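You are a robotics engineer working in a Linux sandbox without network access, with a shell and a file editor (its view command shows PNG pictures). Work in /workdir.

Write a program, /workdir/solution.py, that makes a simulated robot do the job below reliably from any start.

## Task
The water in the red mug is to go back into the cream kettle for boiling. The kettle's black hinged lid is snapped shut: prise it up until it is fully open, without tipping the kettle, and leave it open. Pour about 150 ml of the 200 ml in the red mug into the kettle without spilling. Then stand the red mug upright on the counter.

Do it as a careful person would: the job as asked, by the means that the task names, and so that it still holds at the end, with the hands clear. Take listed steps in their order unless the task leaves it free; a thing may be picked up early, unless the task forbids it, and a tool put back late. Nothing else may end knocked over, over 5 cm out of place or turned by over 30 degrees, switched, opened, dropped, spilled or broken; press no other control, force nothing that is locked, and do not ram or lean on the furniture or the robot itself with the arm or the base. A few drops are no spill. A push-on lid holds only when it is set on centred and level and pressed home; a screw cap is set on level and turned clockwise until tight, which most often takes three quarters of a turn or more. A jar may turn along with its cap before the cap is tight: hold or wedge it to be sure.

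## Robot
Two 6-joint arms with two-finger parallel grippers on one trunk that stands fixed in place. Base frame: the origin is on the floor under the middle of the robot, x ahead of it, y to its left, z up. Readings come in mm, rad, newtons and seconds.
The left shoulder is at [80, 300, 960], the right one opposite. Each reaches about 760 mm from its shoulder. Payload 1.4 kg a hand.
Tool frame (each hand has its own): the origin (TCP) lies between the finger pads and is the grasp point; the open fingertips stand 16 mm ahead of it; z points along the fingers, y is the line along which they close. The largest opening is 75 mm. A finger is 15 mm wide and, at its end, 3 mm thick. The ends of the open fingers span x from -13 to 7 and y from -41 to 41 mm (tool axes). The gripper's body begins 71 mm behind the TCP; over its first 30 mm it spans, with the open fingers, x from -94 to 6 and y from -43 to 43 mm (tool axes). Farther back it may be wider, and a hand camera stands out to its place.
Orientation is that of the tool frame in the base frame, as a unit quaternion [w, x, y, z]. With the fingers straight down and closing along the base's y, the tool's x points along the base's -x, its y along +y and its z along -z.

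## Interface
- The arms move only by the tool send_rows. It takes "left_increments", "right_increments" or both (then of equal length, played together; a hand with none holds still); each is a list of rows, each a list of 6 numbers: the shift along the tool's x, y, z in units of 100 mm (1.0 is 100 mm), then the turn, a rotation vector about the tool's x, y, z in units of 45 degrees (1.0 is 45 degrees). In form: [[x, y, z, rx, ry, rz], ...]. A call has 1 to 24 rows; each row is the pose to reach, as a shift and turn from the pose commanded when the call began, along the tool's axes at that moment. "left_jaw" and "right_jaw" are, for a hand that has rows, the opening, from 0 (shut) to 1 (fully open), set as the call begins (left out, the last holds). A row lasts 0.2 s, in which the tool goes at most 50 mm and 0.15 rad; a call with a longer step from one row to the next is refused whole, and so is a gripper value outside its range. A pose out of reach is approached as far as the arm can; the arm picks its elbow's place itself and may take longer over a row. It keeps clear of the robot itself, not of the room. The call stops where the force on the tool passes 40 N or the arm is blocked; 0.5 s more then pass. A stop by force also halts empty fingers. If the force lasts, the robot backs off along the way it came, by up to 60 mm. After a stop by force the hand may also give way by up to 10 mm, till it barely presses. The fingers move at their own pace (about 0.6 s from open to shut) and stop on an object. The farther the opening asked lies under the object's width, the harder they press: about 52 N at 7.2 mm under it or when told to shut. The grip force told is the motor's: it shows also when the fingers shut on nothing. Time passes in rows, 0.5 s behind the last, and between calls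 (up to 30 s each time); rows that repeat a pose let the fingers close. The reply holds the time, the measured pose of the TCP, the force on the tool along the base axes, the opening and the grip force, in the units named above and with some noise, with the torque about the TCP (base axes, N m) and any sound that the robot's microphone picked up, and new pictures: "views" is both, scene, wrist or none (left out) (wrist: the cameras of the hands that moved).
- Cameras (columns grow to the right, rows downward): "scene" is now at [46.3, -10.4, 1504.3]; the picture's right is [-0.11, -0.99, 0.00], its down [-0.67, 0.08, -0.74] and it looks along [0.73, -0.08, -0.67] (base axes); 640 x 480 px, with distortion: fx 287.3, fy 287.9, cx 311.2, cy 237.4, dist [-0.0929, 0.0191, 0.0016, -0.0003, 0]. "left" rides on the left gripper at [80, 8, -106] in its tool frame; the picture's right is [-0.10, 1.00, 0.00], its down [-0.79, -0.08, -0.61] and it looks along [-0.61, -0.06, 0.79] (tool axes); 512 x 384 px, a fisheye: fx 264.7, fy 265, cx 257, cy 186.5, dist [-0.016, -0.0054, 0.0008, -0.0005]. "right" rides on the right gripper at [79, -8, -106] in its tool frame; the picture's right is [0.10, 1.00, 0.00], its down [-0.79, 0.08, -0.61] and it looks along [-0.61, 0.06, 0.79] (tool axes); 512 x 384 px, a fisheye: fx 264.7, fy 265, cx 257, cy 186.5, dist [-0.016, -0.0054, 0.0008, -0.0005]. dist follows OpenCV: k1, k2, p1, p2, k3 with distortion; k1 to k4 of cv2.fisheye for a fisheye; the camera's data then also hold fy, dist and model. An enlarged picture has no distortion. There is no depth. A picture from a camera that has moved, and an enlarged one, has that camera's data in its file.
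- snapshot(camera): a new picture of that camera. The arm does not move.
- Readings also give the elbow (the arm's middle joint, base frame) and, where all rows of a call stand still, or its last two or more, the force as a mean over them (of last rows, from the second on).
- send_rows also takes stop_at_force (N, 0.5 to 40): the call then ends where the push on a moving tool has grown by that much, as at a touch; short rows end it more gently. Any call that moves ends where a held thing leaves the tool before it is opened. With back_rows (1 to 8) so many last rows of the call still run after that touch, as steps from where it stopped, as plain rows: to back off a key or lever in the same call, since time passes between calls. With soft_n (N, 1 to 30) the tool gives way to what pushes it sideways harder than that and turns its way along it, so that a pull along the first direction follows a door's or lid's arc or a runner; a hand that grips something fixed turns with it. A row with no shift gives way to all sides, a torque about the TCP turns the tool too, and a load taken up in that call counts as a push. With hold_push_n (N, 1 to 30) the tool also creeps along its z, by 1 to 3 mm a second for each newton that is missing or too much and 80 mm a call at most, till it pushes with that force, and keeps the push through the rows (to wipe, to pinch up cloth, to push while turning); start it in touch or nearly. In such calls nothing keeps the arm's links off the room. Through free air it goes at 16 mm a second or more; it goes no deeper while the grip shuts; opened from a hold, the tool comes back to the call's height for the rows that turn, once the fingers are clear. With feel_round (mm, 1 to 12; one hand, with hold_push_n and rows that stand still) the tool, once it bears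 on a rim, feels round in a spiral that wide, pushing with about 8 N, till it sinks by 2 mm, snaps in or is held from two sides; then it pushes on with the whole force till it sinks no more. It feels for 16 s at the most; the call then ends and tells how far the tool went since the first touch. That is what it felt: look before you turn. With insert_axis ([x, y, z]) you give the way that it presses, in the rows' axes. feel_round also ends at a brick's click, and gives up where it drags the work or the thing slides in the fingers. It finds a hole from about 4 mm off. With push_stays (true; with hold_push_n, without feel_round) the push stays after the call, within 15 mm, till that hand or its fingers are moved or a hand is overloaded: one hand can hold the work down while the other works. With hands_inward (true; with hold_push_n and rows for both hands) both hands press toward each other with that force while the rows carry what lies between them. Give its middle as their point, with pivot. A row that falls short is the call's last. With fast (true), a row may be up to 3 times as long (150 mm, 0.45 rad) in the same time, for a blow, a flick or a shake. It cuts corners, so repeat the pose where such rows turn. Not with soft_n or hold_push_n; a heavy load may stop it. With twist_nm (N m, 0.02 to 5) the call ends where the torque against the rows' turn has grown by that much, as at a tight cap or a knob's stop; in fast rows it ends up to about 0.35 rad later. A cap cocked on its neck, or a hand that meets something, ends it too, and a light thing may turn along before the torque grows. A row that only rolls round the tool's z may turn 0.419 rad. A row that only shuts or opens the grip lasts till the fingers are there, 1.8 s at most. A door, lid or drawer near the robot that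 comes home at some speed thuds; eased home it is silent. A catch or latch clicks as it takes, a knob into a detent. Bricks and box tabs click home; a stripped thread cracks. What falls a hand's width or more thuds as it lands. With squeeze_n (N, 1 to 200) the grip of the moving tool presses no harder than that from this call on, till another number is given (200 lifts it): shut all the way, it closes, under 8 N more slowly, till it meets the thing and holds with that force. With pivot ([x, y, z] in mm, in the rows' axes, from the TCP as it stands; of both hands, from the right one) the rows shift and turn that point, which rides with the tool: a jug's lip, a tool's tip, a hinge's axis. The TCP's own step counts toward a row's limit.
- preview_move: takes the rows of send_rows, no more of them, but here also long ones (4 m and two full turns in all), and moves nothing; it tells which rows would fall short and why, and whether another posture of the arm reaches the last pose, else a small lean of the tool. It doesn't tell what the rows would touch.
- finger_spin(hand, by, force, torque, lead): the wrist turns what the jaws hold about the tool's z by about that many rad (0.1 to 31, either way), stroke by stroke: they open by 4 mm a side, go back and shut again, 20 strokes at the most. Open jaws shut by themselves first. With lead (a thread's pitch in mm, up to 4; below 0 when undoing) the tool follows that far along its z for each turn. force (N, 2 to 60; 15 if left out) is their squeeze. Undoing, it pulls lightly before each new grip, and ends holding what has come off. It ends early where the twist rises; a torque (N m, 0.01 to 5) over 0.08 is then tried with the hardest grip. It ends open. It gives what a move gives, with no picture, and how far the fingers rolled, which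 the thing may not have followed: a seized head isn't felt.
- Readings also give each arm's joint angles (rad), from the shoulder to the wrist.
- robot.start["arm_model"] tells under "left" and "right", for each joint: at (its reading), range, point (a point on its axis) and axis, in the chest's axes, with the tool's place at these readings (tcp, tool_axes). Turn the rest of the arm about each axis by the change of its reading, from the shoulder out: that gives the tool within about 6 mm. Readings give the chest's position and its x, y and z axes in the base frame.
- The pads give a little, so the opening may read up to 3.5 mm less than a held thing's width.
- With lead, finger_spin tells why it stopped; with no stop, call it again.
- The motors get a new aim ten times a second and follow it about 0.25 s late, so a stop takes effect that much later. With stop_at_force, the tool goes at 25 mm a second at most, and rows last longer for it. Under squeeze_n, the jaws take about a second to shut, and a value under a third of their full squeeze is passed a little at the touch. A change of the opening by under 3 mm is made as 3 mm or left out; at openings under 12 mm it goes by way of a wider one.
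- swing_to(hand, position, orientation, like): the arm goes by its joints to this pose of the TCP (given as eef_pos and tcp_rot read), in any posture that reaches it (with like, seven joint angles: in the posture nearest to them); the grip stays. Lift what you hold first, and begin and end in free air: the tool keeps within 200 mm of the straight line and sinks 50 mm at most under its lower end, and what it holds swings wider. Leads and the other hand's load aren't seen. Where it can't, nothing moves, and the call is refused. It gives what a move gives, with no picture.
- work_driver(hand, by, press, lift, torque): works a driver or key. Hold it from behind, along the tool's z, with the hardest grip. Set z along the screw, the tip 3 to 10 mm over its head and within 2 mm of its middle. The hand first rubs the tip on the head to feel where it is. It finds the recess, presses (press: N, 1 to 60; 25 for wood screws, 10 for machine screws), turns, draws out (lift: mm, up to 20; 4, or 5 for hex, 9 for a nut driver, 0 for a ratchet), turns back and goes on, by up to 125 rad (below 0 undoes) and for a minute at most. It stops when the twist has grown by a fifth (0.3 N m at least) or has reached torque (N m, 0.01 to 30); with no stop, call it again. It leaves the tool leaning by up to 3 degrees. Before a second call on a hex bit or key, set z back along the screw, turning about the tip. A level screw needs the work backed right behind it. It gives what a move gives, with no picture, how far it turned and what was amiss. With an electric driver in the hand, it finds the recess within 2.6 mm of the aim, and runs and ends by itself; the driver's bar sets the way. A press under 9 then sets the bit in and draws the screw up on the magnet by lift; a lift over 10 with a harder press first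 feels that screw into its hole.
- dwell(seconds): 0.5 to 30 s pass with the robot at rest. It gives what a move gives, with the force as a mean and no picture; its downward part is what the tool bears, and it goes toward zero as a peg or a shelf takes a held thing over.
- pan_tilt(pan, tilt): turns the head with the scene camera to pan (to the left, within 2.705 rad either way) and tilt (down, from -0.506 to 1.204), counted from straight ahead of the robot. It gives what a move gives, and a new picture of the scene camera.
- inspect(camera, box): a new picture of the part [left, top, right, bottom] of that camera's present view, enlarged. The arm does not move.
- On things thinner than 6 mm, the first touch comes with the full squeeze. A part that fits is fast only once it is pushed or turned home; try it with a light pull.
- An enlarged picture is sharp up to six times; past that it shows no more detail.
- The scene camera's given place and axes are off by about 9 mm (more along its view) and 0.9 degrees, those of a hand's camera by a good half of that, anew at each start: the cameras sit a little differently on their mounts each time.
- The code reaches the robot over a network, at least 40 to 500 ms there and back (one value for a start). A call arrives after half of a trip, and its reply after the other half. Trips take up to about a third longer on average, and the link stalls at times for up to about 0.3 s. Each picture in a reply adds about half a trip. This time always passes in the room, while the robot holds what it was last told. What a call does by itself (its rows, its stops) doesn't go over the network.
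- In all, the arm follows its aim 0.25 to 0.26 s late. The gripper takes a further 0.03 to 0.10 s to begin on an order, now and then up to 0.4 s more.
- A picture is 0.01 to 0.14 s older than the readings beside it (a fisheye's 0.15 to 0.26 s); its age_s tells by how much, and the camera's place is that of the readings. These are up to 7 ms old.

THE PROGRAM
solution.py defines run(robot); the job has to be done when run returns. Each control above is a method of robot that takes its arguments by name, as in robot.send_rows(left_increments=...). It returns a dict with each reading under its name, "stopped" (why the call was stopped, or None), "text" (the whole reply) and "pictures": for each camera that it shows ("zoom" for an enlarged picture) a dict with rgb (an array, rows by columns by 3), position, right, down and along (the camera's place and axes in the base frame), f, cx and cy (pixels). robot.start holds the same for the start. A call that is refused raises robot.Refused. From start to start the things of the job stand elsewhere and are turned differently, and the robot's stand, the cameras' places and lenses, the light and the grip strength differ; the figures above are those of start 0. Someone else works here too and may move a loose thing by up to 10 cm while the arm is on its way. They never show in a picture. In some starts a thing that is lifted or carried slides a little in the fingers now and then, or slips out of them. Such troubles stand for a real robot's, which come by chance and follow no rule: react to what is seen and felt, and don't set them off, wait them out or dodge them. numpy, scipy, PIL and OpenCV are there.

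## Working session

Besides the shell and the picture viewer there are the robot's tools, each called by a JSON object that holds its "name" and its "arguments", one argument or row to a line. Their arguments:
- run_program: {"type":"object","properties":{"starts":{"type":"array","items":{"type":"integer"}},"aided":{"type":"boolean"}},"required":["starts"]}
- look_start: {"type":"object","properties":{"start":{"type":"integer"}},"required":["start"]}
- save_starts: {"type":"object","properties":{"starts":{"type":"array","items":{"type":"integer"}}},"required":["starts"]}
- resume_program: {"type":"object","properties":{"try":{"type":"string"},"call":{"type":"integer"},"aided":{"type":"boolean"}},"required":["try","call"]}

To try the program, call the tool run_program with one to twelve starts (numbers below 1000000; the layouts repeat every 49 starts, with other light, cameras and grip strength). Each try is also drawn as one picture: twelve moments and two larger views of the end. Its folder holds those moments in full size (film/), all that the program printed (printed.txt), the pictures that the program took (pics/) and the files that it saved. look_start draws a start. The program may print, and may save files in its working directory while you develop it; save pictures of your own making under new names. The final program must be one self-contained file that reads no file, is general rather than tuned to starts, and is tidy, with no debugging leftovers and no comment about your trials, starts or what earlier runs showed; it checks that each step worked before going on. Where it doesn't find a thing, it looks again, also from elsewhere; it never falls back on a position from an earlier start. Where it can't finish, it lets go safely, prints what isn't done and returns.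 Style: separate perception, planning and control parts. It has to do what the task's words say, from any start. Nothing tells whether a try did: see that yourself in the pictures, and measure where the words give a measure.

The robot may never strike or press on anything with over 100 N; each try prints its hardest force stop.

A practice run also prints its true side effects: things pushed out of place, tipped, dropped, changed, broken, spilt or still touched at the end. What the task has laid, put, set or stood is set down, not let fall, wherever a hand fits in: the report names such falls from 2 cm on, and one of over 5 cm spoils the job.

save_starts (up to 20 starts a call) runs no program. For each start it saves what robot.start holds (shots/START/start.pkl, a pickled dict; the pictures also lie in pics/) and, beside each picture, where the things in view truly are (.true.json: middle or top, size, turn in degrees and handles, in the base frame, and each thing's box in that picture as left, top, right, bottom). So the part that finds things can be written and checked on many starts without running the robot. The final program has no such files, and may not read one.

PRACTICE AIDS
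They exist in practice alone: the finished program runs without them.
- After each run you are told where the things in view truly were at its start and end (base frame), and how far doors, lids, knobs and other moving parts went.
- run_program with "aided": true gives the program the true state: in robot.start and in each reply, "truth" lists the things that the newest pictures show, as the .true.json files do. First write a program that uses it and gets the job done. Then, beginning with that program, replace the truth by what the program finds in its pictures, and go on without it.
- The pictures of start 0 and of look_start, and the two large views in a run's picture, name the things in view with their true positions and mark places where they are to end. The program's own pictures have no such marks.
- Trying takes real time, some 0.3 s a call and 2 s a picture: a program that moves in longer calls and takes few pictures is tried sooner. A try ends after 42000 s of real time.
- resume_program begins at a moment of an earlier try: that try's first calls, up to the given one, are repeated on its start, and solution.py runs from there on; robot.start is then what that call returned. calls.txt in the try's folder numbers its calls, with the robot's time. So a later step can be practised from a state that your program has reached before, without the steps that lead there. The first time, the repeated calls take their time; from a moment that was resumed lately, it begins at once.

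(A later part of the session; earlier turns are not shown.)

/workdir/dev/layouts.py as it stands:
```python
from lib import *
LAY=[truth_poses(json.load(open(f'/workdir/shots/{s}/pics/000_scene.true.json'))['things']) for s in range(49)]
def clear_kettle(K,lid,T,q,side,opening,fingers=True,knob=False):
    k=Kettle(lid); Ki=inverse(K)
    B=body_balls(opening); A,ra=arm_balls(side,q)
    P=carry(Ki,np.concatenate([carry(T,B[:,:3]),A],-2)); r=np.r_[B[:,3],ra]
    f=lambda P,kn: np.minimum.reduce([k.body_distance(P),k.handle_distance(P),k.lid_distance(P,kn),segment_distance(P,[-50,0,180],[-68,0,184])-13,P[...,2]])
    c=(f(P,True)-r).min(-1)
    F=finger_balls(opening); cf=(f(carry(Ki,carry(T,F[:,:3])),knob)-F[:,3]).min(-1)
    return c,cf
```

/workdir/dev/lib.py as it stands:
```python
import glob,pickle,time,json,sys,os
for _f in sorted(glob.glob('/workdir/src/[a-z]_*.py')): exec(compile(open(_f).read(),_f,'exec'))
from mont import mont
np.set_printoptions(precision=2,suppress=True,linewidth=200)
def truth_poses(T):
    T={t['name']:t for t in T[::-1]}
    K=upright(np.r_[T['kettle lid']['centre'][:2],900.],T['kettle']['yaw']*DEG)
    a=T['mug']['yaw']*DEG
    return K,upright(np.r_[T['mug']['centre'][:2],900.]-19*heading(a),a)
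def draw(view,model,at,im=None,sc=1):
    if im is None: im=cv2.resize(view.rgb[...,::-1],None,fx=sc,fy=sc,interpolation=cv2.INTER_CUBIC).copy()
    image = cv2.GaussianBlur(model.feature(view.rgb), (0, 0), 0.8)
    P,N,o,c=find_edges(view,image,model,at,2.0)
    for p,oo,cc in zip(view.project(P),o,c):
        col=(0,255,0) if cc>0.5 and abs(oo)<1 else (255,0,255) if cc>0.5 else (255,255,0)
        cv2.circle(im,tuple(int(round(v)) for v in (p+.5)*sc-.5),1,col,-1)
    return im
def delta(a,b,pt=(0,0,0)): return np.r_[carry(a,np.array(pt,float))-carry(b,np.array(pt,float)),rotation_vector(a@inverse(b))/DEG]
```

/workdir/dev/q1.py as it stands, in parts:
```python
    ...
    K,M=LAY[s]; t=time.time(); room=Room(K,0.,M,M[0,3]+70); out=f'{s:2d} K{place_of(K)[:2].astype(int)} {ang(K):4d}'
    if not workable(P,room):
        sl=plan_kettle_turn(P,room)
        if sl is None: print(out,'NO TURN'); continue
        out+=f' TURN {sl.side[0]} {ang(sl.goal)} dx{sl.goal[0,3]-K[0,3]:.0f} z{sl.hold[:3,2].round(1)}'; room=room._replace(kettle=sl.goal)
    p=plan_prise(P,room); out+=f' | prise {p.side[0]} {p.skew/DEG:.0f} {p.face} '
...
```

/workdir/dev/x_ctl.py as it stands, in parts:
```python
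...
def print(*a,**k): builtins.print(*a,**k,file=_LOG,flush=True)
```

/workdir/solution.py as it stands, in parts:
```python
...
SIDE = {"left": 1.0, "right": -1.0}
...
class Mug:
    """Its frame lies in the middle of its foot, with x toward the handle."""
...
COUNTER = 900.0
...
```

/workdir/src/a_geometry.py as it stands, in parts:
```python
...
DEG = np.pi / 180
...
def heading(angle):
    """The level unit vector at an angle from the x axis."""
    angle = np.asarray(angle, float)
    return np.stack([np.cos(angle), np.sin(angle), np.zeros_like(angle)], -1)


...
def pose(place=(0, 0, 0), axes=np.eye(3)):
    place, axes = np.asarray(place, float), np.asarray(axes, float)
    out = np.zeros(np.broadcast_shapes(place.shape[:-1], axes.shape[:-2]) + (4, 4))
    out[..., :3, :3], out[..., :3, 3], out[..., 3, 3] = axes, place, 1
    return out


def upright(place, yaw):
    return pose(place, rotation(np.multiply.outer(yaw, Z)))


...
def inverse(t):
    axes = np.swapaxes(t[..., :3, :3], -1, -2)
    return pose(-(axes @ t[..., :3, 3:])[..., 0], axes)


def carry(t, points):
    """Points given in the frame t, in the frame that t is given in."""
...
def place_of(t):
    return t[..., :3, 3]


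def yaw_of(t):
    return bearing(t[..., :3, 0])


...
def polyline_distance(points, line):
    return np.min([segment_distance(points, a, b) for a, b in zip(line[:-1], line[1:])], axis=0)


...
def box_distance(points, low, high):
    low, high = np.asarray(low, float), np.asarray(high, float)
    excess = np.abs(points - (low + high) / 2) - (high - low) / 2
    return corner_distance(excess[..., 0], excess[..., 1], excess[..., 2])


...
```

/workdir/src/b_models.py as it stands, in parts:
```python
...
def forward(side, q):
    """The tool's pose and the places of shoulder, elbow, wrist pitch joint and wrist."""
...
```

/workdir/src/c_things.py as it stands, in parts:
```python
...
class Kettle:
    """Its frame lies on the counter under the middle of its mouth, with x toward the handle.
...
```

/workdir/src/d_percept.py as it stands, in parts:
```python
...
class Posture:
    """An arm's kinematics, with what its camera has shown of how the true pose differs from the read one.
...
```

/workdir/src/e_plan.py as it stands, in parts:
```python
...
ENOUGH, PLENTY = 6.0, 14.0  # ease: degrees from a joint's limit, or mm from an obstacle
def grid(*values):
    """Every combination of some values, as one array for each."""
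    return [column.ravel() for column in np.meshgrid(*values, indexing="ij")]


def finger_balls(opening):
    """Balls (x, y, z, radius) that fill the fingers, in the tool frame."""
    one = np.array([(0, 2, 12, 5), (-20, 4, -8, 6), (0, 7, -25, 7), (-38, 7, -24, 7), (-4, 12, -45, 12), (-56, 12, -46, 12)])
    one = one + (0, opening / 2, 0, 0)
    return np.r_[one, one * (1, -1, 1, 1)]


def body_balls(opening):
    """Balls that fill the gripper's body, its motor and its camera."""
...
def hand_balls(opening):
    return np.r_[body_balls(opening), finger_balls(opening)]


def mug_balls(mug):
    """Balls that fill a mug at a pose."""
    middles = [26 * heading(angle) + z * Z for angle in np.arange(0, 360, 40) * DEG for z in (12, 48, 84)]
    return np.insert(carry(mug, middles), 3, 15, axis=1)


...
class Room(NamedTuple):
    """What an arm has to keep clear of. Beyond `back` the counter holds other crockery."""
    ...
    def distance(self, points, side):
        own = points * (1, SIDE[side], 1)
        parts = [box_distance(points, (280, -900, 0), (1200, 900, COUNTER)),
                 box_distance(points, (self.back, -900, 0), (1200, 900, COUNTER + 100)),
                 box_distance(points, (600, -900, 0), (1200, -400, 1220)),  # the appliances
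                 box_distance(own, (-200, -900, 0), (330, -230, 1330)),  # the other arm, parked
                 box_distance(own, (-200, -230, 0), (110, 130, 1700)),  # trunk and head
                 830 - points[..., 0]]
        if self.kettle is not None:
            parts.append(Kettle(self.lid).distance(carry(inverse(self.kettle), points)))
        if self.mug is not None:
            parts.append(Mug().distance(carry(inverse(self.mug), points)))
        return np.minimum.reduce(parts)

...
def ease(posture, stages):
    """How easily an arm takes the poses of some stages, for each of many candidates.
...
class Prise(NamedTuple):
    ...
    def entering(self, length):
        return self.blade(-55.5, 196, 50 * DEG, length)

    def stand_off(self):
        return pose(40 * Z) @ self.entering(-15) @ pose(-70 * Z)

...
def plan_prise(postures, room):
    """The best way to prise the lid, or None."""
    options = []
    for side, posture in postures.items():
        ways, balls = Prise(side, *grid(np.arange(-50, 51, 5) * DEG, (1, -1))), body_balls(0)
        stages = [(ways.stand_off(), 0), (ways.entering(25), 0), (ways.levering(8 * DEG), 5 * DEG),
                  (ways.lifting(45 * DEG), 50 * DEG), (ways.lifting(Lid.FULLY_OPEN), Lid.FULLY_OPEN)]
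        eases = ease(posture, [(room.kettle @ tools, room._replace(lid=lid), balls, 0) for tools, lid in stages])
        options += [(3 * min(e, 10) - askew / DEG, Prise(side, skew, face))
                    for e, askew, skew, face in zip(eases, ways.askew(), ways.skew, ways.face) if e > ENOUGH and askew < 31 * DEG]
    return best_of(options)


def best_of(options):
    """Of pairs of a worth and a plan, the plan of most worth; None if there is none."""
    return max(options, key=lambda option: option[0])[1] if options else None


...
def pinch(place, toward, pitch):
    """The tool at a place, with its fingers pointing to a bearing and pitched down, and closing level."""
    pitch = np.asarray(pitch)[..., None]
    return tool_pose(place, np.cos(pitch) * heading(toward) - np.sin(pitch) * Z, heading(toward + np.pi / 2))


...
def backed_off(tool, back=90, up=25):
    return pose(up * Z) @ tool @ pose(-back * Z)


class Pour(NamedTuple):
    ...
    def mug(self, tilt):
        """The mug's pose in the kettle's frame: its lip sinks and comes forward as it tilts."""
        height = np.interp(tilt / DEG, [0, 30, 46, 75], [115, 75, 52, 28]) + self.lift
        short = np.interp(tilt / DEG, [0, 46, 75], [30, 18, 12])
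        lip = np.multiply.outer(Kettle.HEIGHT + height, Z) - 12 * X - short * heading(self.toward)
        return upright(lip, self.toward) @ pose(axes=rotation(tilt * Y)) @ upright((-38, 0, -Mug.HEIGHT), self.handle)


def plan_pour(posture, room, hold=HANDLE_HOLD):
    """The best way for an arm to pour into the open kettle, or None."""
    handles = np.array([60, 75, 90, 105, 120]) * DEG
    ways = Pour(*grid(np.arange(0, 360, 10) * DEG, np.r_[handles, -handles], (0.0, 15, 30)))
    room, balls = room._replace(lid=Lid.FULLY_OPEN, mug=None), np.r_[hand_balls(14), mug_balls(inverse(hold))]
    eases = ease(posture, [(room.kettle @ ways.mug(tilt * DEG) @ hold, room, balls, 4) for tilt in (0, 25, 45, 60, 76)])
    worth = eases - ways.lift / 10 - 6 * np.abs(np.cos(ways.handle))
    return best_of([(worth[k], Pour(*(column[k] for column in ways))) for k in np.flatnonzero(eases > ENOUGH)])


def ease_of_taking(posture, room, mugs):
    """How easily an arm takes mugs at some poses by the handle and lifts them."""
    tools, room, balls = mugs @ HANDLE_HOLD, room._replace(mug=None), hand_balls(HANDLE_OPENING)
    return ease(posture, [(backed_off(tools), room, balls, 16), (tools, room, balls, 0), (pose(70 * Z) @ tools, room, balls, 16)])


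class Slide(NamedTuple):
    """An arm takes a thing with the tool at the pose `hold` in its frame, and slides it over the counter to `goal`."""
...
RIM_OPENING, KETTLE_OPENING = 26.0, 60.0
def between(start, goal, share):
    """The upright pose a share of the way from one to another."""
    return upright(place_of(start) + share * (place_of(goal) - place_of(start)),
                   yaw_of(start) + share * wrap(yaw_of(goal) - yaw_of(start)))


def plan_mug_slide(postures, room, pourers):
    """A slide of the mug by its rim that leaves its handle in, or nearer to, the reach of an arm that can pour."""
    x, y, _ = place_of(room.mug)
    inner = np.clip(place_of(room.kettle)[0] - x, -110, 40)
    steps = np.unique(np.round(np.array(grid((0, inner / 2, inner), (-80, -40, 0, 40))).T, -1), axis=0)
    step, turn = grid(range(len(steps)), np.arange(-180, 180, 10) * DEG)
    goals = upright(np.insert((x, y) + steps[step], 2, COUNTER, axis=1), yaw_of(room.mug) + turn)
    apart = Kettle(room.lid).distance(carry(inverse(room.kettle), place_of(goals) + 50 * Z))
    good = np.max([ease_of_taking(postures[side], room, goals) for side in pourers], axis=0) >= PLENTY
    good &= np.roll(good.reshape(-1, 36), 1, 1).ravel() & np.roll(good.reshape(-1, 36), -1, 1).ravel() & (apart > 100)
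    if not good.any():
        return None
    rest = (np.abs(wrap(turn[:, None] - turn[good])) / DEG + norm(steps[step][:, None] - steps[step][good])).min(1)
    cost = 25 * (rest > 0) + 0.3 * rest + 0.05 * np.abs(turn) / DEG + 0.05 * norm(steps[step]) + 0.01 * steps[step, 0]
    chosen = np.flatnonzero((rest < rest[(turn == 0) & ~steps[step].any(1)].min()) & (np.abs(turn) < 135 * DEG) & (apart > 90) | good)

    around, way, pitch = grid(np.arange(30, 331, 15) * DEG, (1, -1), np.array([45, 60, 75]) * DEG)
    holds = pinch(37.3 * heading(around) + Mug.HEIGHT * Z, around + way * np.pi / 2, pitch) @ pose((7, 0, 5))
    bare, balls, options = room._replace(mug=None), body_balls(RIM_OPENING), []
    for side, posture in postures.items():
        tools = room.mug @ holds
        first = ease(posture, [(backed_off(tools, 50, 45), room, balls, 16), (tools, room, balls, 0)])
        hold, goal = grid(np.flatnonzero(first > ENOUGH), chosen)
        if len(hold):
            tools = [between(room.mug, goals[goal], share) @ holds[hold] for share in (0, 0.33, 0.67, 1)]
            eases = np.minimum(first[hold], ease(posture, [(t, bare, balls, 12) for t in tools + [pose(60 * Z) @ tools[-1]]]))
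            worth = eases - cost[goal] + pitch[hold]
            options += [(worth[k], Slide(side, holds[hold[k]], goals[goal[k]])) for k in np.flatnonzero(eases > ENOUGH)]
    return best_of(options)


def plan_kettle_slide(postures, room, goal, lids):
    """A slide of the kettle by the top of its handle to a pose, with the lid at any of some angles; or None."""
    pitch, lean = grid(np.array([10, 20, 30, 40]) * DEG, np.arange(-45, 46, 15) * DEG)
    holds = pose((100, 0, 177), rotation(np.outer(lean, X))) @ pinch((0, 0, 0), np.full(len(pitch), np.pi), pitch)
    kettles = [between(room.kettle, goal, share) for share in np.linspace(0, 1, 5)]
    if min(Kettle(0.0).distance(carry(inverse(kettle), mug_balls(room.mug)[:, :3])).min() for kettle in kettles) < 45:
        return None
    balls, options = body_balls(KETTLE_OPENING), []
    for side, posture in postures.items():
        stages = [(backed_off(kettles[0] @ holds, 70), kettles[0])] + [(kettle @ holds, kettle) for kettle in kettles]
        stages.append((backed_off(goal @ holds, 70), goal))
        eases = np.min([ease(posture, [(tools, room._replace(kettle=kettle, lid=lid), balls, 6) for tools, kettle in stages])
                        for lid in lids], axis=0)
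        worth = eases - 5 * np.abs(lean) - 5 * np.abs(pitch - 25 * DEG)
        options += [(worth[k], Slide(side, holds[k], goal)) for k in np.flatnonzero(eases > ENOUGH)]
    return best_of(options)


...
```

```bash
cd /workdir; python3 - <<'E'
p='/workdir/src/e_plan.py'; s=open(p).read()
s=s.replace("return pose(40 * Z) @ self.entering(-15) @ pose(-70 * Z)","return self.entering(-15) @ pose(-85 * Z)")
s=s.replace('''        height = np.interp(tilt / DEG, [0, 30, 46, 75], [115, 75, 52, 28]) + self.lift
        short = np.interp(tilt / DEG, [0, 46, 75], [30, 18, 12])
''','''        height = np.interp(tilt / DEG, [0, 25, 38, 46, 75], [50, 62, 64, 54, 28]) + self.lift
        short = np.interp(tilt / DEG, [0, 25, 38, 46, 75], [130, 70, 28, 18, 12])
''')
s=s.replace("for tilt in (0, 25, 45, 60, 76)])","for tilt in (0, 25, 38, 46, 60, 76)])")
old=s[s.index("    pitch, lean = grid(np.array([10, 20"):s.index("    kettles = [between(room.kettle")]
s=s.replace(old,'''    aside, pitch = grid(np.arange(-90, 91, 15) * DEG, np.array([15, 30, 45]) * DEG)
    holds = pinch((124, 0, 120), np.pi + aside, pitch) @ pose(3 * Z)
''')
s=s.replace("by the top of its handle to a pose","by its handle to a pose")
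s=s.replace("balls, options = body_balls(KETTLE_OPENING), []","balls, options = hand_balls(KETTLE_OPENING), []")
s=s.replace("lid=lid), balls, 6) for tools","lid=lid), balls, 0) for tools")
s=s.replace("worth = eases - 5 * np.abs(lean) - 5 * np.abs(pitch - 25 * DEG)","worth = eases - 3 * np.abs(aside) - 5 * np.abs(pitch - 25 * DEG)")
s=s.replace("backed_off(kettles[0] @ holds, 70)","backed_off(kettles[0] @ holds, 80, 0)").replace("backed_off(goal @ holds, 70)","backed_off(goal @ holds, 80, 0)")
open(p,'w').write(s)
E
dev/r q1
```

```text
 0 K[580 157]  127 TURN l 87 dx-25 z[-0.8 -0.5 -0.3] | prise r -50 1 | pour l 87 90 15 | M[569 -74] 64 slide r [-10   0] 104 p45 slide r [0 0] 144 p45 take l 14 0.5
 1 K[446  49]  115 | prise r -40 1 | pour r 135 90 15 | M[ 430 -187] -146 take r 14 0.2
 2 K[541 171]  120 TURN l 90 dx0 z[-0.8 -0.5 -0.3] | prise r -50 1 | pour l 90 90 15 | M[ 599 -121] 11 slide r [-60 -40] 71 p45 slide r [0 0] 121 p45 take l 14 0.5
 3 K[464 148]   88 | prise r -30 1 | pour l 98 75 15 r 148 75 0 | M[ 426 -179] 92 slide r [0 0] -168 p45 take r 14 0.5
 4 K[541 279]  -78 | prise l 40 -1 | pour l -108 -90 15 | M[439  20] 62 slide l [0 0] 122 p45 take l 14 0.4
 5 K[401 175]  -89 | prise l 40 -1 | pour l -139 -90 15 | M[ 451 -164] -172 NO SLIDE 0.2
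 6 K[498 212]  -87 | prise l 40 -1 | pour l -117 -90 15 | M[ 499 -123] -66 slide r [ 0 40] -156 p45 slide r [0 0] 134 p45 take l 14 0.3
 7 K[551 188]   -2 | prise l -20 1 | pour l 58 90 15 | M[ 674 -144] -63 NO SLIDE 0.2
 8 K[544 208]  121 TURN l 71 dx0 z[-0.5 -0.8 -0.3] | prise l -40 1 | pour l 91 90 15 | M[475 -91] 82 slide r [0 0] 122 p60 take l 14 0.5
 9 K[545 -31]   77 | prise r -25 1 | pour r 97 90 15 | M[ 586 -246] 115 slide r [0 0] 165 p45 take r 14 0.3
10 K[516 146]  -56 | prise l 20 -1 | pour l -126 -90 15 | M[ 470 -147] 65 NO SLIDE 0.2
11 K[542 172]  100 | prise r -50 1 | pour l 80 105 30 | M[ 539 -127] 23 slide r [  0 -40] 103 p45 slide r [0 0] 123 p45 take l 14 0.2
12 K[493  74]   55 | prise r -20 1 | pour l 65 75 15 r 125 90 15 | M[ 409 -218] 93 slide r [0 0] -167 p45 take r 14 0.6
13 K[565  78]  103 | prise r -50 1 | pour r 123 75 15 | M[ 553 -299] 111 slide r [0 0] 141 p45 take r 14 0.2
14 K[576  90]   54 | prise l -45 1 | pour l 74 90 15 r 114 90 0 | M[ 634 -254] 109 slide r [-60   0] 149 p45 take r 14 0.2
15 K[535 145]    7 | prise l -20 1 | pour l 47 90 15 | M[ 564 -139] -66 slide r [-10   0] -146 p45 slide r [0 0] 134 p45 take l 14 0.3
16 K[581  45]   95 | prise r -45 1 | pour r 115 90 15 | M[ 597 -162] -55 slide r [-20   0] -105 p45 slide r [0 0] -125 p45 take r 14 0.2
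17 K[544 193]   83 | prise l -50 1 | pour l 93 90 15 | M[ 531 -101] 161 slide r [0 0] 141 p45 take l 14 0.2
18 K[525 163] -173 TURN l -93 dx0 z[-0.2  0.9 -0.3] | prise l 40 -1 | pour l -123 -90 15 | M[ 568 -150] 84 NO SLIDE 0.5
19 K[598 156]  134 TURN l 54 dx0 z[-0.2 -0.9 -0.3] | prise l -40 1 | pour l 74 90 15 | M[ 692 -190] -68 NO SLIDE 0.4
20 K[581  94]  143 TURN l 93 dx0 z[-0.7 -0.4 -0.5] | prise r -50 1 | pour r 113 75 0 | M[ 559 -199] 90 slide r [0 0] 150 p45 take r 14 0.5
21 K[547 150]   80 | prise r -45 1 | pour l 80 90 30 | M[ 535 -108] -143 slide r [0 0] 137 p45 take l 14 0.2
22 K[556 123]   90 | prise r -45 1 | pour l 70 105 30 r 120 90 0 | M[ 558 -120] 180 take r 14 0.1
23 K[597 210]  178 TURN l -82 dx-25 z[-0.5  0.8 -0.3] | prise l 40 -1 | pour l -112 -90 15 | M[ 699 -152] 179 NO SLIDE 0.9
24 K[569 244] -175 NO TURN
25 K[609 172] -101 | prise l 50 -1 | pour l -101 -105 15 | M[ 525 -167] 82 slide r [ 0 40] 122 p45 take l 14 0.2
26 K[499 187]  -96 | prise l 40 -1 | pour l -126 -90 15 | M[ 437 -109] -105 slide r [0 0] 145 p45 slide r [0 0] 125 p60 take l 14 0.4
27 K[551  63]  101 | prise r -40 1 | pour r 121 90 15 | M[ 424 -194] -88 slide r [0 0] -138 p60 take r 14 0.6
28 K[464 196]  -77 | prise l 30 -1 | pour l -127 -90 15 | M[ 583 -153] -123 NO SLIDE 0.2
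29 K[531 119] -149 TURN l -109 dx0 z[-0.2  0.9 -0.3] | prise l 45 -1 | pour l -119 -90 15 | M[384 -92] -87 slide r [0 0] 163 p45 slide r [0 0] 113 p60 take l 14 0.8
30 K[564 144]   98 TURN l 88 dx0 z[-0.8 -0.5 -0.3] | prise r -50 1 | pour l 88 90 15 r 118 75 0 | M[ 591 -146] 60 slide r [-30   0] 130 p45 take l 14 0.4
31 K[536 295] -132 TURN l -82 dx0 z[-0.5  0.8 -0.3] | prise l 40 -1 | pour l -102 -90 15 | M[510 -54] -166 slide r [0 0] 144 p45 take l 14 0.5
32 K[559 178]   69 | prise l -45 1 | pour l 89 90 15 | M[ 636 -159] -128 slide r [-80   0] -178 p45 slide r [0 0] 132 p45 take l 14 0.2
33 K[526 219] -128 TURN l -98 dx0 z[-0.5  0.8 -0.3] | prise l 45 -1 | pour l -118 -90 15 | M[ 438 -139] 28 slide r [0 0] 108 p45 take l 14 0.5
34 K[589 116]  -79 | prise l 35 -1 | pour l -109 -90 15 | M[ 486 -122] -38 slide r [0 0] 72 p45 slide r [0 0] 122 p60 take l 14 0.5
35 K[554 135]   82 | prise r -45 1 | pour l 82 90 30 r 122 90 0 | M[ 644 -178] 98 slide r [-90   0] 138 p45 take l 14 0.2
36 K[512  57]   19 | prise r 20 -1 | pour l 39 90 15 r -31 -90 15 | M[ 567 -181] -130 take r 14 0.2
37 K[566 143]   33 | prise l -25 1 | pour l 53 90 15 | M[ 567 -202] 15 NO SLIDE 0.1
38 K[507 163]  -73 | prise l 25 -1 | pour l -123 -90 15 | M[ 512 -257] 160 NO SLIDE 0.2
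39 K[597 110]  -48 | prise l 20 -1 | pour l -108 -90 15 | M[ 689 -205] -78 NO SLIDE 0.1
40 K[539 282]  102 TURN l 92 dx0 z[-0.7 -0.7 -0.3] | prise l -50 1 | pour l 102 90 15 | M[429  32] 85 slide l [0 0] 115 p60 take l 14 0.5
41 K[562 184] -162 TURN l -92 dx0 z[-0.5  0.8 -0.3] | prise l 40 -1 | pour l -112 -90 15 | M[ 647 -135] 103 NO SLIDE 0.4
42 K[505 152]   56 | prise l -35 1 | pour l 76 90 15 r 136 90 0 | M[ 617 -204] 14 slide r [-110    0] -66 p45 slide r [0 0] -126 p45 take r 14 0.4
43 K[519 122]  135 TURN l 115 dx0 z[-0.9  0.  -0.5] | prise r -50 1 | pour r 125 90 15 | M[ 489 -188] -107 slide r [0 0] -127 p60 take r 14 0.6
44 K[569 167]    2 | prise l -20 1 | pour l 52 90 15 | M[ 657 -187] 116 NO SLIDE 0.2
45 K[538 119]  -89 | prise l 35 -1 | pour l -119 -90 15 | M[ 575 -212] -10 NO SLIDE 0.1
46 K[581  12]   68 | prise r -30 1 | pour r 108 90 15 | M[ 568 -287] 70 slide r [0 0] 140 p45 take r 14 0.2
47 K[604 123]   90 TURN l 90 dx-25 z[-0.7 -0.7 -0.3] | prise r -50 1 | pour l 70 105 30 r 120 75 0 | M[479 -80] -177 slide r [0 0] -157 p60 take r 14 0.6
48 K[541 193] -153 TURN l -93 dx0 z[-0.5  0.8 -0.3] | prise l 40 -1 | pour l -113 -90 15 | M[612 -74] -163 slide r [-70   0] 157 p45 take l 14 0.4
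```

```bash
cd /workdir; ls runs/019_start21 runs/019_start21/film; ls runs | head -80 | tr '\n' ' '
```

```text
runs/019_start21:
calls.txt
film
film.png
log.pkl
pics
printed.txt
solution.py
trace.txt

runs/019_start21/film:
00_0s.png
01_8s.png
02_9s.png
03_21s.png
04_27s.png
05_33s.png
06_38s.png
07_40s.png
08_47s.png
09_59s.png
10_65s.png
11_69s.png
002_start1 005_start5 006_start17 007_start7 008_start0 008_start1 008_start12 008_start13 008_start18 008_start29 008_start3 008_start4 008_start5 008_start6 008_start7 008_start9 009_start17 010_start17 011_start17 012_start12 012_start29 012_start3 012_start41 012_start45 012_start6 013_start1 013_start29 013_start3 013_start41 013_start45 013_start5 013_start6 013_start9 014_start12 014_start17 014_start29 015_start12 015_start29 015_start45 015_start6 016_start12 016_start29 016_start6 017_start12 018_start17 018_start21 018_start22 018_start47 019_start21 019_start44 019_start45 
```

View /workdir/runs/019_start21/film.png

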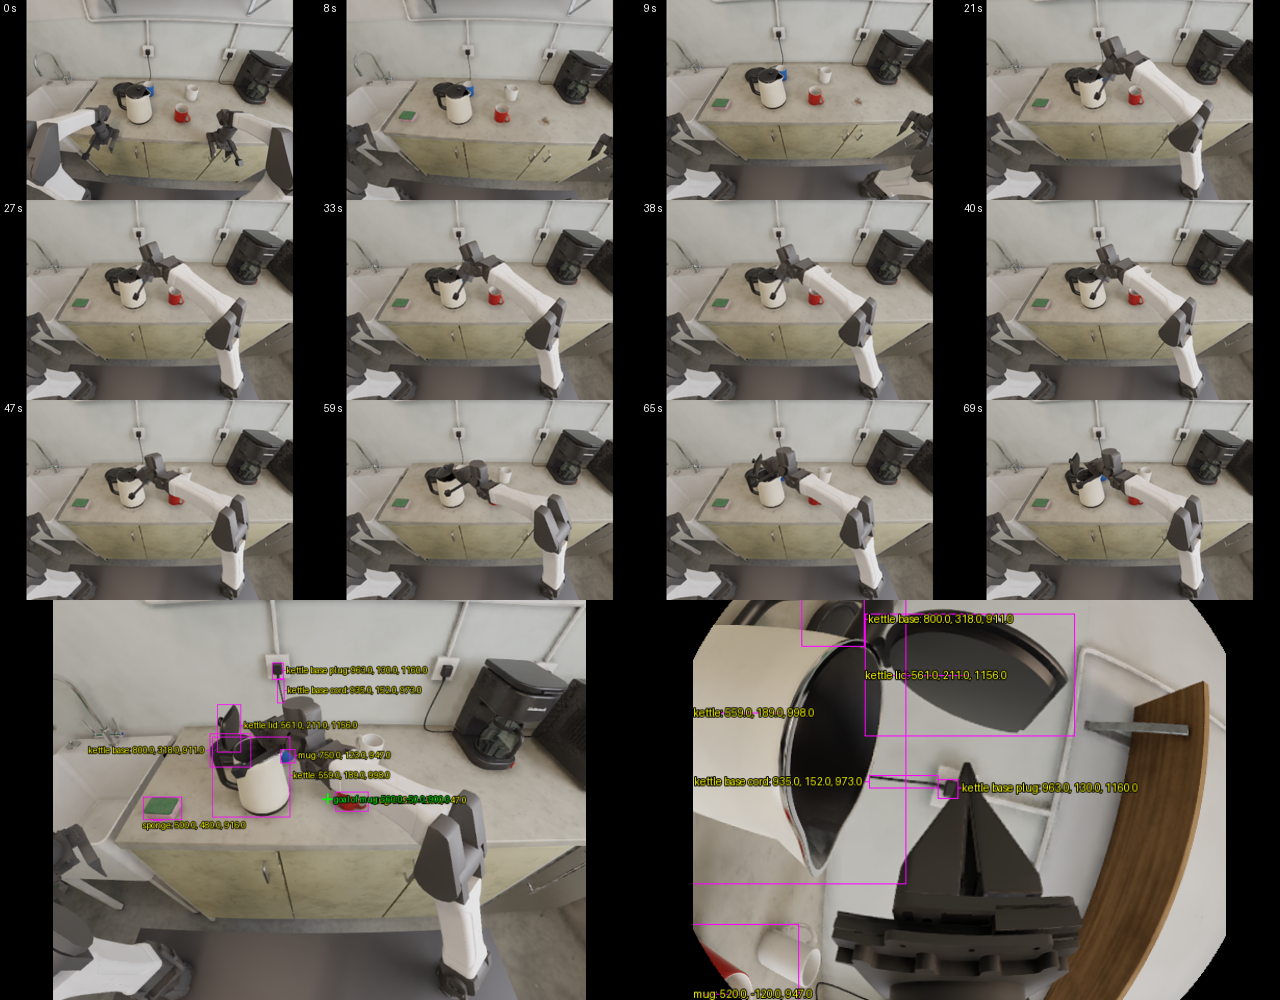

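```bash
cd /workdir; python3 - <<'E'
p='/workdir/src/e_plan.py'; s=open(p).read()
old=s[s.index("        own = points * (1, SIDE"):s.index("        if self.kettle is not None:")]
s=s.replace(old,'''        other = "right" if side == "left" else "left"
        parked, joints = forward(other, parked_joints(other))
        parts = [box_distance(points, (280, -900, 0), (1200, 900, COUNTER)),
                 box_distance(points, (self.back, -900, 0), (1200, 900, COUNTER + 100)),
                 box_distance(points, (600, -900, 0), (1200, -400, 1220)),  # the appliances
                 box_distance(points, (-200, -70, 0), (50, 70, 1700)),  # the mast of the head
                 polyline_distance(points, np.r_[joints[:3], [place_of(parked)]]) - 80,
                 900 - points[..., 0]]
''')
s=s.replace('''def finger_balls(opening):''','''def parked_joints(side):
    """An arm out to its side, where it hides nothing from the head."""
    return np.array([0.9 * SIDE[side], -0.1, 1.75, 1.3, 0, 0])


def finger_balls(opening):''')
open(p,'w').write(s)
E
dev/r q1 | sed 's/prise[^|]*| //' | cut -c1-190
```

```text
 0 K[580 157]  127 TURN l 87 dx-25 z[-0.8 -0.5 -0.3] | pour l 87 90 15 | M[569 -74] 64 slide r [-10 -80] 134 p45 take l 14 0.5
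 1 K[446  49]  115 | pour r 135 90 15 | M[ 430 -187] -146 take r 14 0.3
 2 K[541 171]  120 TURN l 90 dx0 z[-0.8 -0.5 -0.3] | pour l 90 90 15 | M[ 599 -121] 11 slide r [-60 -40] 71 p45 slide r [0 0] 121 p45 take l 14 0.6
 3 K[464 148]   88 | pour l 108 75 15 r 118 90 15 | M[ 426 -179] 92 slide r [0 0] 122 p60 take l 14 0.6
 4 K[541 279]  -78 | pour l -108 -90 15 | M[439  20] 62 slide l [0 0] 122 p45 take l 14 0.5
 5 K[401 175]  -89 | pour l -139 -90 15 | M[ 451 -164] -172 slide r [0 0] 158 p60 take l 14 0.5
 6 K[498 212]  -87 | pour l -117 -90 15 | M[ 499 -123] -66 slide r [0 0] -156 p45 slide r [0 0] 164 p45 take l 14 0.4
 7 K[551 188]   -2 | pour l 58 90 15 | M[ 674 -144] -63 NO SLIDE 0.2
 8 K[544 208]  121 TURN l 71 dx0 z[-0.5 -0.8 -0.3] | pour l 91 90 15 | M[475 -91] 82 slide r [0 0] 122 p60 take l 14 0.6
 9 K[545 -31]   77 | pour r 97 90 15 | M[ 586 -246] 115 slide r [0 0] 165 p45 take r 14 0.3
10 K[516 146]  -56 | pour l -126 -90 15 | M[ 470 -147] 65 slide r [0 0] 125 p60 take l 14 0.5
11 K[542 172]  100 | pour l 80 105 30 | M[ 539 -127] 23 slide r [  0 -40] 103 p45 slide r [0 0] 123 p45 take l 14 0.2
12 K[493  74]   55 | pour l 75 90 15 r 105 90 15 | M[ 409 -218] 93 slide r [0 0] 123 p60 take l 14 0.5
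13 K[565  78]  103 | pour r 123 75 15 | M[ 553 -299] 111 slide r [0 0] 141 p45 take r 14 0.3
14 K[576  90]   54 | pour l 74 90 15 r 114 90 0 | M[ 634 -254] 109 slide r [-60   0] 149 p45 take r 14 0.2
15 K[535 145]    7 | pour l 47 90 15 r -33 -75 0 | M[ 564 -139] -66 slide r [-10   0] -126 p45 take r 14 0.3
16 K[581  45]   95 | pour r 115 90 15 | M[ 597 -162] -55 slide r [-20   0] -105 p45 slide r [0 0] -125 p45 take r 14 0.3
17 K[544 193]   83 | pour l 93 90 15 | M[ 531 -101] 161 take l 14 0.2
18 K[525 163] -173 TURN l -93 dx0 z[-0.5  0.8 -0.3] | pour l -123 -90 15 | M[ 568 -150] 84 slide r [-20   0] 144 p45 take l 14 0.7
19 K[598 156]  134 TURN l 54 dx0 z[-0.2 -0.9 -0.3] | pour l 74 90 15 | M[ 692 -190] -68 NO SLIDE 0.5
20 K[581  94]  143 TURN l 93 dx0 z[-0.7 -0.4 -0.5] | pour r 113 75 0 | M[ 559 -199] 90 slide r [0 0] 150 p45 take r 14 0.6
21 K[547 150]   80 | pour l 80 90 30 r 120 75 0 | M[ 535 -108] -143 take r 14 0.2
22 K[556 123]   90 | pour l 70 105 30 r 120 90 0 | M[ 558 -120] 180 take r 14 0.1
23 K[597 210]  178 TURN l -82 dx-25 z[-0.5  0.8 -0.3] | pour l -112 -90 15 | M[ 699 -152] 179 NO SLIDE 1.0
24 K[569 244] -175 NO TURN
25 K[609 172] -101 | pour l -101 -105 15 | M[ 525 -167] 82 slide r [0 0] 122 p45 take l 14 0.2
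26 K[499 187]  -96 | pour l -126 -90 15 | M[ 437 -109] -105 slide r [0 0] 165 p45 take l 14 0.5
27 K[551  63]  101 | pour r 121 90 15 | M[ 424 -194] -88 slide r [0 0] -138 p60 take r 14 0.6
28 K[464 196]  -77 | pour l -127 -90 15 | M[ 583 -153] -123 slide r [-110   40] 167 p45 take l 14 0.4
29 K[531 119] -149 TURN l -109 dx0 z[-0.5  0.8 -0.3] | pour l -119 -90 15 | M[384 -92] -87 slide r [40  0] 163 p45 take l 14 0.8
30 K[564 144]   98 TURN l 88 dx0 z[-0.8 -0.5 -0.3] | pour l 88 90 15 r 118 75 0 | M[ 591 -146] 60 slide r [-30   0] 130 p45 take l 14 0.5
31 K[536 295] -132 TURN l -82 dx0 z[-0.5  0.8 -0.3] | pour l -102 -90 15 | M[510 -54] -166 take l 11 0.4
32 K[559 178]   69 | pour l 89 90 15 | M[ 636 -159] -128 slide r [-80  40] -168 p45 slide r [0 0] 162 p45 take l 14 0.2
33 K[526 219] -128 TURN r -98 dx0 z[-0.8  0.5 -0.3] | pour l -118 -90 15 | M[ 438 -139] 28 slide r [0 0] 108 p45 take l 14 0.7
34 K[589 116]  -79 | pour l -109 -90 15 | M[ 486 -122] -38 slide r [0 0] 72 p45 slide r [0 0] 122 p60 take l 14 0.8
35 K[554 135]   82 | pour l 82 90 30 r 122 75 0 | M[ 644 -178] 98 slide r [-90   0] 138 p45 take l 14 0.2
36 K[512  57]   19 | pour l 39 90 15 r -51 -90 15 | M[ 567 -181] -130 take r 14 0.2
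37 K[566 143]   33 | pour l 53 90 15 r 123 75 0 | M[ 567 -202] 15 slide r [ 0 40] 95 p45 slide r [0 0] 135 p45 take l 14 0.3
38 K[507 163]  -73 | pour l -123 -90 15 | M[ 512 -257] 160 slide r [-10  40] 140 p60 take l 14 0.3
39 K[597 110]  -48 | pour l -108 -90 15 | M[ 689 -205] -78 NO SLIDE 0.2
40 K[539 282]  102 TURN l 92 dx0 z[-0.7 -0.7 -0.3] | pour l 102 90 15 | M[429  32] 85 slide l [0 0] 115 p60 take l 14 0.6
41 K[562 184] -162 TURN r -92 dx0 z[-0.9  0.2 -0.3] | pour l -112 -90 15 | M[ 647 -135] 103 NO SLIDE 0.5
42 K[505 152]   56 | pour l 76 90 15 r 126 90 15 | M[ 617 -204] 14 slide r [-110    0] 84 p45 slide r [0 0] 124 p45 take l 14 0.5
43 K[519 122]  135 TURN l 115 dx0 z[-0.9  0.  -0.5] | pour r 125 90 15 | M[ 489 -188] -107 slide r [0 0] -127 p60 take r 14 0.7
44 K[569 167]    2 | pour l 52 90 15 | M[ 657 -187] 116 NO SLIDE 0.2
45 K[538 119]  -89 | pour l -119 -90 15 | M[ 575 -212] -10 slide r [-40  40] 80 p45 slide r [0 0] 140 p45 take l 14 0.3
46 K[581  12]   68 | pour r 108 90 15 | M[ 568 -287] 70 slide r [0 0] 140 p45 take r 14 0.3
47 K[604 123]   90 TURN l 90 dx-25 z[-0.7 -0.7 -0.3] | pour l 70 105 30 r 120 75 0 | M[479 -80] -177 take l 14 0.2
48 K[541 193] -153 TURN r -93 dx0 z[-0.8  0.2 -0.5] | pour l -113 -90 15 | M[612 -74] -163 slide r [-40   0] 167 p45 take l 14 0.4
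```

```bash
cd /workdir; python3 - <<'E'
p='/workdir/src/e_plan.py'; s=open(p).read()
old=s[s.index("    around, way, pitch = grid("):s.index("    bare, balls, options = room._replace(mug=None)")]
s=s.replace(old,'''    around, way, pitch = grid(np.arange(30, 331, 15) * DEG, (1, -1), np.array([33, 45, 60, 75]) * DEG)
    holds = rim_hold(around, around + way * np.pi / 2, pitch)
''')
s=s.replace('''def plan_mug_slide(''','''def rim_hold(around, toward, pitch):
    """The tool in the mug's frame with its wall between the fingertips, which stay over the water."""
    depth, ahead = (np.interp(pitch / DEG, [33, 45, 60, 75], values)[:, None] for values in ([18, 22, 24, 24], [10, 6, -2, -10]))
    corner = (Mug.RADIUS + Mug.BORE) / 2 * heading(around) + ahead * heading(toward) + (Mug.HEIGHT - depth) * Z
    return pinch(corner, toward, pitch) @ pose((-7, 0, -16))


def plan_mug_slide(''')
s=s.replace("worth = eases - cost[goal] + pitch[hold]","worth = eases - cost[goal] + 10 * np.minimum(pitch[hold], 50 * DEG)")
open(p,'w').write(s)
E
dev/r q1 7 19 23 39 41 44| sed 's/prise[^|]*| //' | cut -c1-190
cat > dev/q4.py <<'E'
from layouts import *
P={h:Posture(h) for h in SIDE}
K,M=LAY[24]; room=Room(K,0.,M,M[0,3]+70)
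for t in range(-120,121,10):
    g=upright(place_of(K),yaw_of(K)+t*DEG); r=room._replace(kettle=g)
    print(t,round(yaw_of(g)/DEG),bool(plan_prise(P,r)),[bool(plan_pour(P[h],r)) for h in SIDE],bool(plan_kettle_slide(P,room,g,(0.,Lid.FULLY_OPEN))))
E
dev/r q4
```

```text
 7 K[551 188]   -2 | pour l 58 90 15 | M[ 674 -144] -63 slide r [-110   40] -113 p33 slide r [-10   0] 167 p33 take l 14 0.5
19 K[598 156]  134 TURN l 54 dx0 z[-0.2 -0.9 -0.3] | pour l 74 90 15 | M[ 692 -190] -68 NO SLIDE 0.5
23 K[597 210]  178 TURN l -82 dx-25 z[-0.5  0.8 -0.3] | pour l -112 -90 15 | M[ 699 -152] 179 slide r [-110   40] 149 p33 take l 14 1.1
39 K[597 110]  -48 | pour l -108 -90 15 | M[ 689 -205] -78 NO SLIDE 0.2
41 K[562 184] -162 TURN r -92 dx0 z[-0.9  0.2 -0.3] | pour l -112 -90 15 | M[ 647 -135] 103 slide r [-90   0] 133 p33 take l 14 0.6
44 K[569 167]    2 | pour l 52 90 15 | M[ 657 -187] 116 slide r [-90  40] 126 p33 take l 14 0.3
-120 65 True [True, False] False
-110 75 True [True, False] False
-100 85 True [True, False] False
-90 95 False [True, False] False
-80 105 False [True, False] True
-70 115 False [False, False] True
-60 125 False [False, False] True
-50 135 False [False, False] True
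-40 145 False [False, False] True
-30 155 False [False, False] True
-20 165 False [False, False] True
-10 175 False [False, False] True
0 -175 False [False, False] True
10 -165 False [False, False] True
20 -155 False [False, False] True
30 -145 False [False, False] True
40 -135 False [False, False] True
50 -125 False [False, False] True
60 -115 False [True, False] True
70 -105 False [True, False] True
80 -95 True [True, False] True
90 -85 True [True, False] False
100 -75 True [True, False] False
110 -65 True [True, False] False
120 -55 True [True, False] False
```

```bash
cd /workdir; cat > dev/q4.py <<'E'
from layouts import *
P={h:Posture(h) for h in SIDE}
for s in (19,39):
    K,M=LAY[s]; room=Room(K,Lid.FULLY_OPEN,M,M[0,3]+70)
    around, way, pitch = grid(np.arange(30, 331, 15) * DEG, (1, -1), np.array([33, 45, 60, 75]) * DEG)
    holds = rim_hold(around, around + way * np.pi / 2, pitch); tools=M@holds; balls=body_balls(26); p=P['right']
    first = ease(p, [(backed_off(tools, 50, 45), room, balls, 16), (tools, room, balls, 0)])
    for i in np.argsort(-first)[:4]: print(s,around[i]/DEG,way[i],pitch[i]/DEG,first[i],p.joints(tools[i])[1],p.joints(backed_off(tools[i],50,45))[1])
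    print([ (y,ease_of_taking(P['left'],room,upright([[582,-150,900]],np.array([y*DEG]))).round()) for y in range(110,190,10)])
E
dev/r q4
```

```text
19 180.0 -1 33.0 14.0 16.33031235299009 16.50146839962474
19 330.0 1 33.0 14.0 16.21951199070594 15.662112356190448
19 165.0 -1 33.0 12.436272806576511 12.436272806576511 13.192771296763738
19 195.0 -1 33.0 11.651693720455455 14.01066093508291 11.651693720455455
[(110, array([2.])), (120, array([12.])), (130, array([14.])), (140, array([14.])), (150, array([14.])), (160, array([10.])), (170, array([-0.])), (180, array([-14.]))]
39 180.0 -1 33.0 14.0 17.594396151755717 18.083322149151172
39 195.0 -1 33.0 14.0 18.96154792042853 18.042358641763343
39 330.0 1 33.0 14.0 17.041764144922126 14.559568204600595
39 165.0 -1 33.0 10.318178122826566 10.364342676386542 10.318178122826566
[(110, array([-24.])), (120, array([7.])), (130, array([14.])), (140, array([14.])), (150, array([14.])), (160, array([10.])), (170, array([-0.])), (180, array([-14.]))]
```

```bash
cd /workdir; python3 - <<'E'
p='/workdir/src/e_plan.py'; s=open(p).read()
s=s.replace("inner = np.clip(place_of(room.kettle)[0] - x, -110, 40)","inner = np.clip(place_of(room.kettle)[0] - 10 - x, -130, 30)")
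s=s.replace("(-80, -40, 0, 40))","(-80, -40, 0, 40, 80))")
old=s[s.index("def plan_kettle_slide("):]
new='''def plan_kettle_slide(postures, room, goal, shares=(1.0, 0.7, 0.4)):
    """A slide of the kettle by its handle to a pose, or a share of the way there; None if there is none."""
    aside, pitch = grid(np.arange(-90, 91, 15) * DEG, np.array([15, 30, 45]) * DEG)
    holds, balls = pinch((124, 0, 120), np.pi + aside, pitch) @ pose(3 * Z), hand_balls(KETTLE_OPENING)
    for share in shares:
        kettles, options = [between(room.kettle, goal, part) for part in np.linspace(0, share, 5)], []
        gaps = [Kettle(0.0).distance(carry(inverse(kettle), mug_balls(room.mug)[:, :3])).min() for kettle in kettles]
        if min(gaps) < min(45, gaps[0] - 3):
            continue
        stages = [(kettle @ holds, room._replace(kettle=kettle), balls, 0) for kettle in kettles]
        first, last = ((backed_off(tools, 80, 0), *rest) for tools, *rest in (stages[0], stages[-1]))
        for side, posture in postures.items():
            eases = ease(posture, [first] + stages + [last])
            worth = eases - 3 * np.abs(aside) - 5 * np.abs(pitch - 25 * DEG)
            options += [(worth[k], Slide(side, holds[k], kettles[-1])) for k in np.flatnonzero(eases > ENOUGH)]
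        if options:
            return best_of(options)
    return None


def plan_pours(postures, room):
    """For each arm that can pour into the kettle where it stands, how."""
    pours = {side: plan_pour(posture, room) for side, posture in postures.items()}
    return {side: pour for side, pour in pours.items() if pour}


def workable(postures, room):
    """Whether the lid, unless it is open, can be prised and the mug be poured where the kettle stands."""
    return bool((room.lid == Lid.FULLY_OPEN or plan_prise(postures, room)) and plan_pours(postures, room))


def plan_kettle_turn(postures, room):
    """A slide toward the nearest pose at which the kettle is workable, even if it falls short a little; or None."""
    turns, pulls = grid(np.arange(-130, 131, 10) * DEG, (0, 25))
    for shares in ((1.0,), (0.7, 0.4)):
        for k in np.argsort(np.abs(turns) / DEG + 0.7 * pulls):
            places = [upright(place_of(room.kettle) - pull * X, yaw_of(room.kettle) + turn)
                      for pull, turn in ((pulls[k], turns[k]), (0.5 * pulls[k], turns[k] - np.sign(turns[k]) * 8 * DEG))]
            if all(workable(postures, room._replace(kettle=kettle)) for kettle in places):
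                slide = plan_kettle_slide(postures, room._replace(lid=Lid.FULLY_OPEN), places[0], shares)
                if slide:
                    return slide
    return None
'''
s=s.replace(old,new)
open(p,'w').write(s)
p='/workdir/dev/q1.py'; s=open(p).read()
s=s.replace("    if not workable(P,room):\n","    for k in range(3):\n        if workable(P,room): break\n").replace("print(out,'NO TURN'); continue","print(out,'NO TURN'); break").replace(" z{sl.hold[:3,2].round(1)}","")
open(p,'w').write(s)
E
dev/r q1 | sed 's/prise[^|]*| //' | cut -c1-190 | grep -E "TURN|NO|p33"
```

```text
 0 K[580 157]  127 TURN l 67 dx0 | pour l 77 90 15 | M[569 -74] 64 slide r [0 0] 144 p33 take l 14 0.6
 2 K[541 171]  120 TURN l 90 dx0 | pour l 90 90 15 | M[ 599 -121] 11 slide r [-70 -40] 111 p33 take l 14 0.8
 6 K[498 212]  -87 | pour l -117 -90 15 | M[ 499 -123] -66 slide r [0 0] -176 p33 slide r [0 0] 164 p60 take l 14 1.0
 7 K[551 188]   -2 | pour l 58 90 15 | M[ 674 -144] -63 slide r [-130   40] -123 p33 slide r [0 0] 167 p45 take l 14 0.4
 8 K[544 208]  121 TURN l 71 dx0 | pour l 91 90 15 | M[475 -91] 82 slide r [0 0] 122 p60 take l 14 1.0
11 K[542 172]  100 | pour l 80 105 30 | M[ 539 -127] 23 slide r [-10   0] 123 p33 take l 14 0.5
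14 K[576  90]   54 | pour l 74 90 15 r 114 90 0 | M[ 634 -254] 109 slide r [0 0] 149 p33 take r 14 0.4
16 K[581  45]   95 | pour r 115 90 15 | M[ 597 -162] -55 slide r [0 0] -135 p33 take r 14 0.3
18 K[525 163] -173 TURN r -103 dx0 | pour l -123 -90 15 | M[ 568 -150] 84 slide r [-30   0] 144 p45 take l 14 0.9
19 K[598 156]  134 TURN l 64 dx0 | pour l 74 90 15 | M[ 692 -190] -68 slide r [-100   80] -108 p33 slide r [0 0] 172 p33 take l 9 0.5
20 K[581  94]  143 TURN l 93 dx0 | pour r 113 75 0 | M[ 559 -199] 90 slide r [0 0] 150 p45 take r 14 0.7
23 K[597 210]  178 TURN l -92 dx0 | pour l -102 -90 15 | M[ 699 -152] 179 slide r [-110   40] 149 p33 take l 14 0.5
24 K[569 244] -175 TURN l -95 dx-25 | pour l -115 -90 15 | M[450 -13] -105 slide r [0 0] -175 p45 take l 14 1.3
28 K[464 196]  -77 | pour l -127 -90 15 | M[ 583 -153] -123 slide r [ 0 40] 157 p33 take l 14 0.7
29 K[531 119] -149 TURN l -109 dx0 | pour l -119 -90 15 | M[384 -92] -87 slide r [ 30 -40] 153 p33 take l 14 1.4
30 K[564 144]   98 TURN l 88 dx0 | pour l 88 90 15 r 118 75 0 | M[ 591 -146] 60 slide r [-20   0] 130 p33 take l 14 0.7
31 K[536 295] -132 TURN l -82 dx0 | pour l -102 -90 15 | M[510 -54] -166 take l 11 0.5
32 K[559 178]   69 | pour l 89 90 15 | M[ 636 -159] -128 slide r [-90  40] 162 p33 take l 14 0.4
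33 K[526 219] -128 TURN r -98 dx0 | pour l -118 -90 15 | M[ 438 -139] 28 slide r [0 0] 108 p45 take l 14 1.2
34 K[589 116]  -79 | pour l -109 -90 15 | M[ 486 -122] -38 slide r [0 0] 72 p33 slide r [0 0] 122 p60 take l 14 1.5
35 K[554 135]   82 | pour l 82 90 30 r 122 75 0 | M[ 644 -178] 98 slide r [-50   0] 158 p33 take r 14 0.3
37 K[566 143]   33 | pour l 53 90 15 r 123 75 0 | M[ 567 -202] 15 slide r [-10  40] 125 p33 take l 14 0.8
39 K[597 110]  -48 | pour l -108 -90 15 | M[ 689 -205] -78 slide r [-100   80] -118 p33 slide r [0 0] 162 p33 take l 14 0.3
40 K[539 282]  102 TURN l 82 dx0 | pour l 102 90 15 | M[429  32] 85 slide l [0 0] 115 p60 take l 14 1.3
41 K[562 184] -162 TURN r -92 dx0 | pour l -112 -90 15 | M[ 647 -135] 103 slide r [-50   0] 143 p33 take l 14 0.6
42 K[505 152]   56 | pour l 76 90 15 r 126 90 15 | M[ 617 -204] 14 slide r [-120   40] 124 p33 take l 14 0.8
43 K[519 122]  135 TURN l 105 dx0 | pour l 65 120 30 r 125 90 15 | M[ 489 -188] -107 slide r [0 0] -127 p60 take r 14 1.3
44 K[569 167]    2 | pour l 52 90 15 | M[ 657 -187] 116 slide r [-100   40] 126 p33 take l 14 0.3
45 K[538 119]  -89 | pour l -119 -90 15 | M[ 575 -212] -10 slide r [-50   0] 90 p33 slide r [0 0] 130 p45 take l 14 0.9
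47 K[604 123]   90 TURN l 80 dx-25 | pour l 80 90 15 r 120 75 0 | M[479 -80] -177 take l 14 0.5
48 K[541 193] -153 TURN r -103 dx0 | pour l -113 -90 15 | M[612 -74] -163 slide r [-40   0] 167 p33 take l 14 0.5
```

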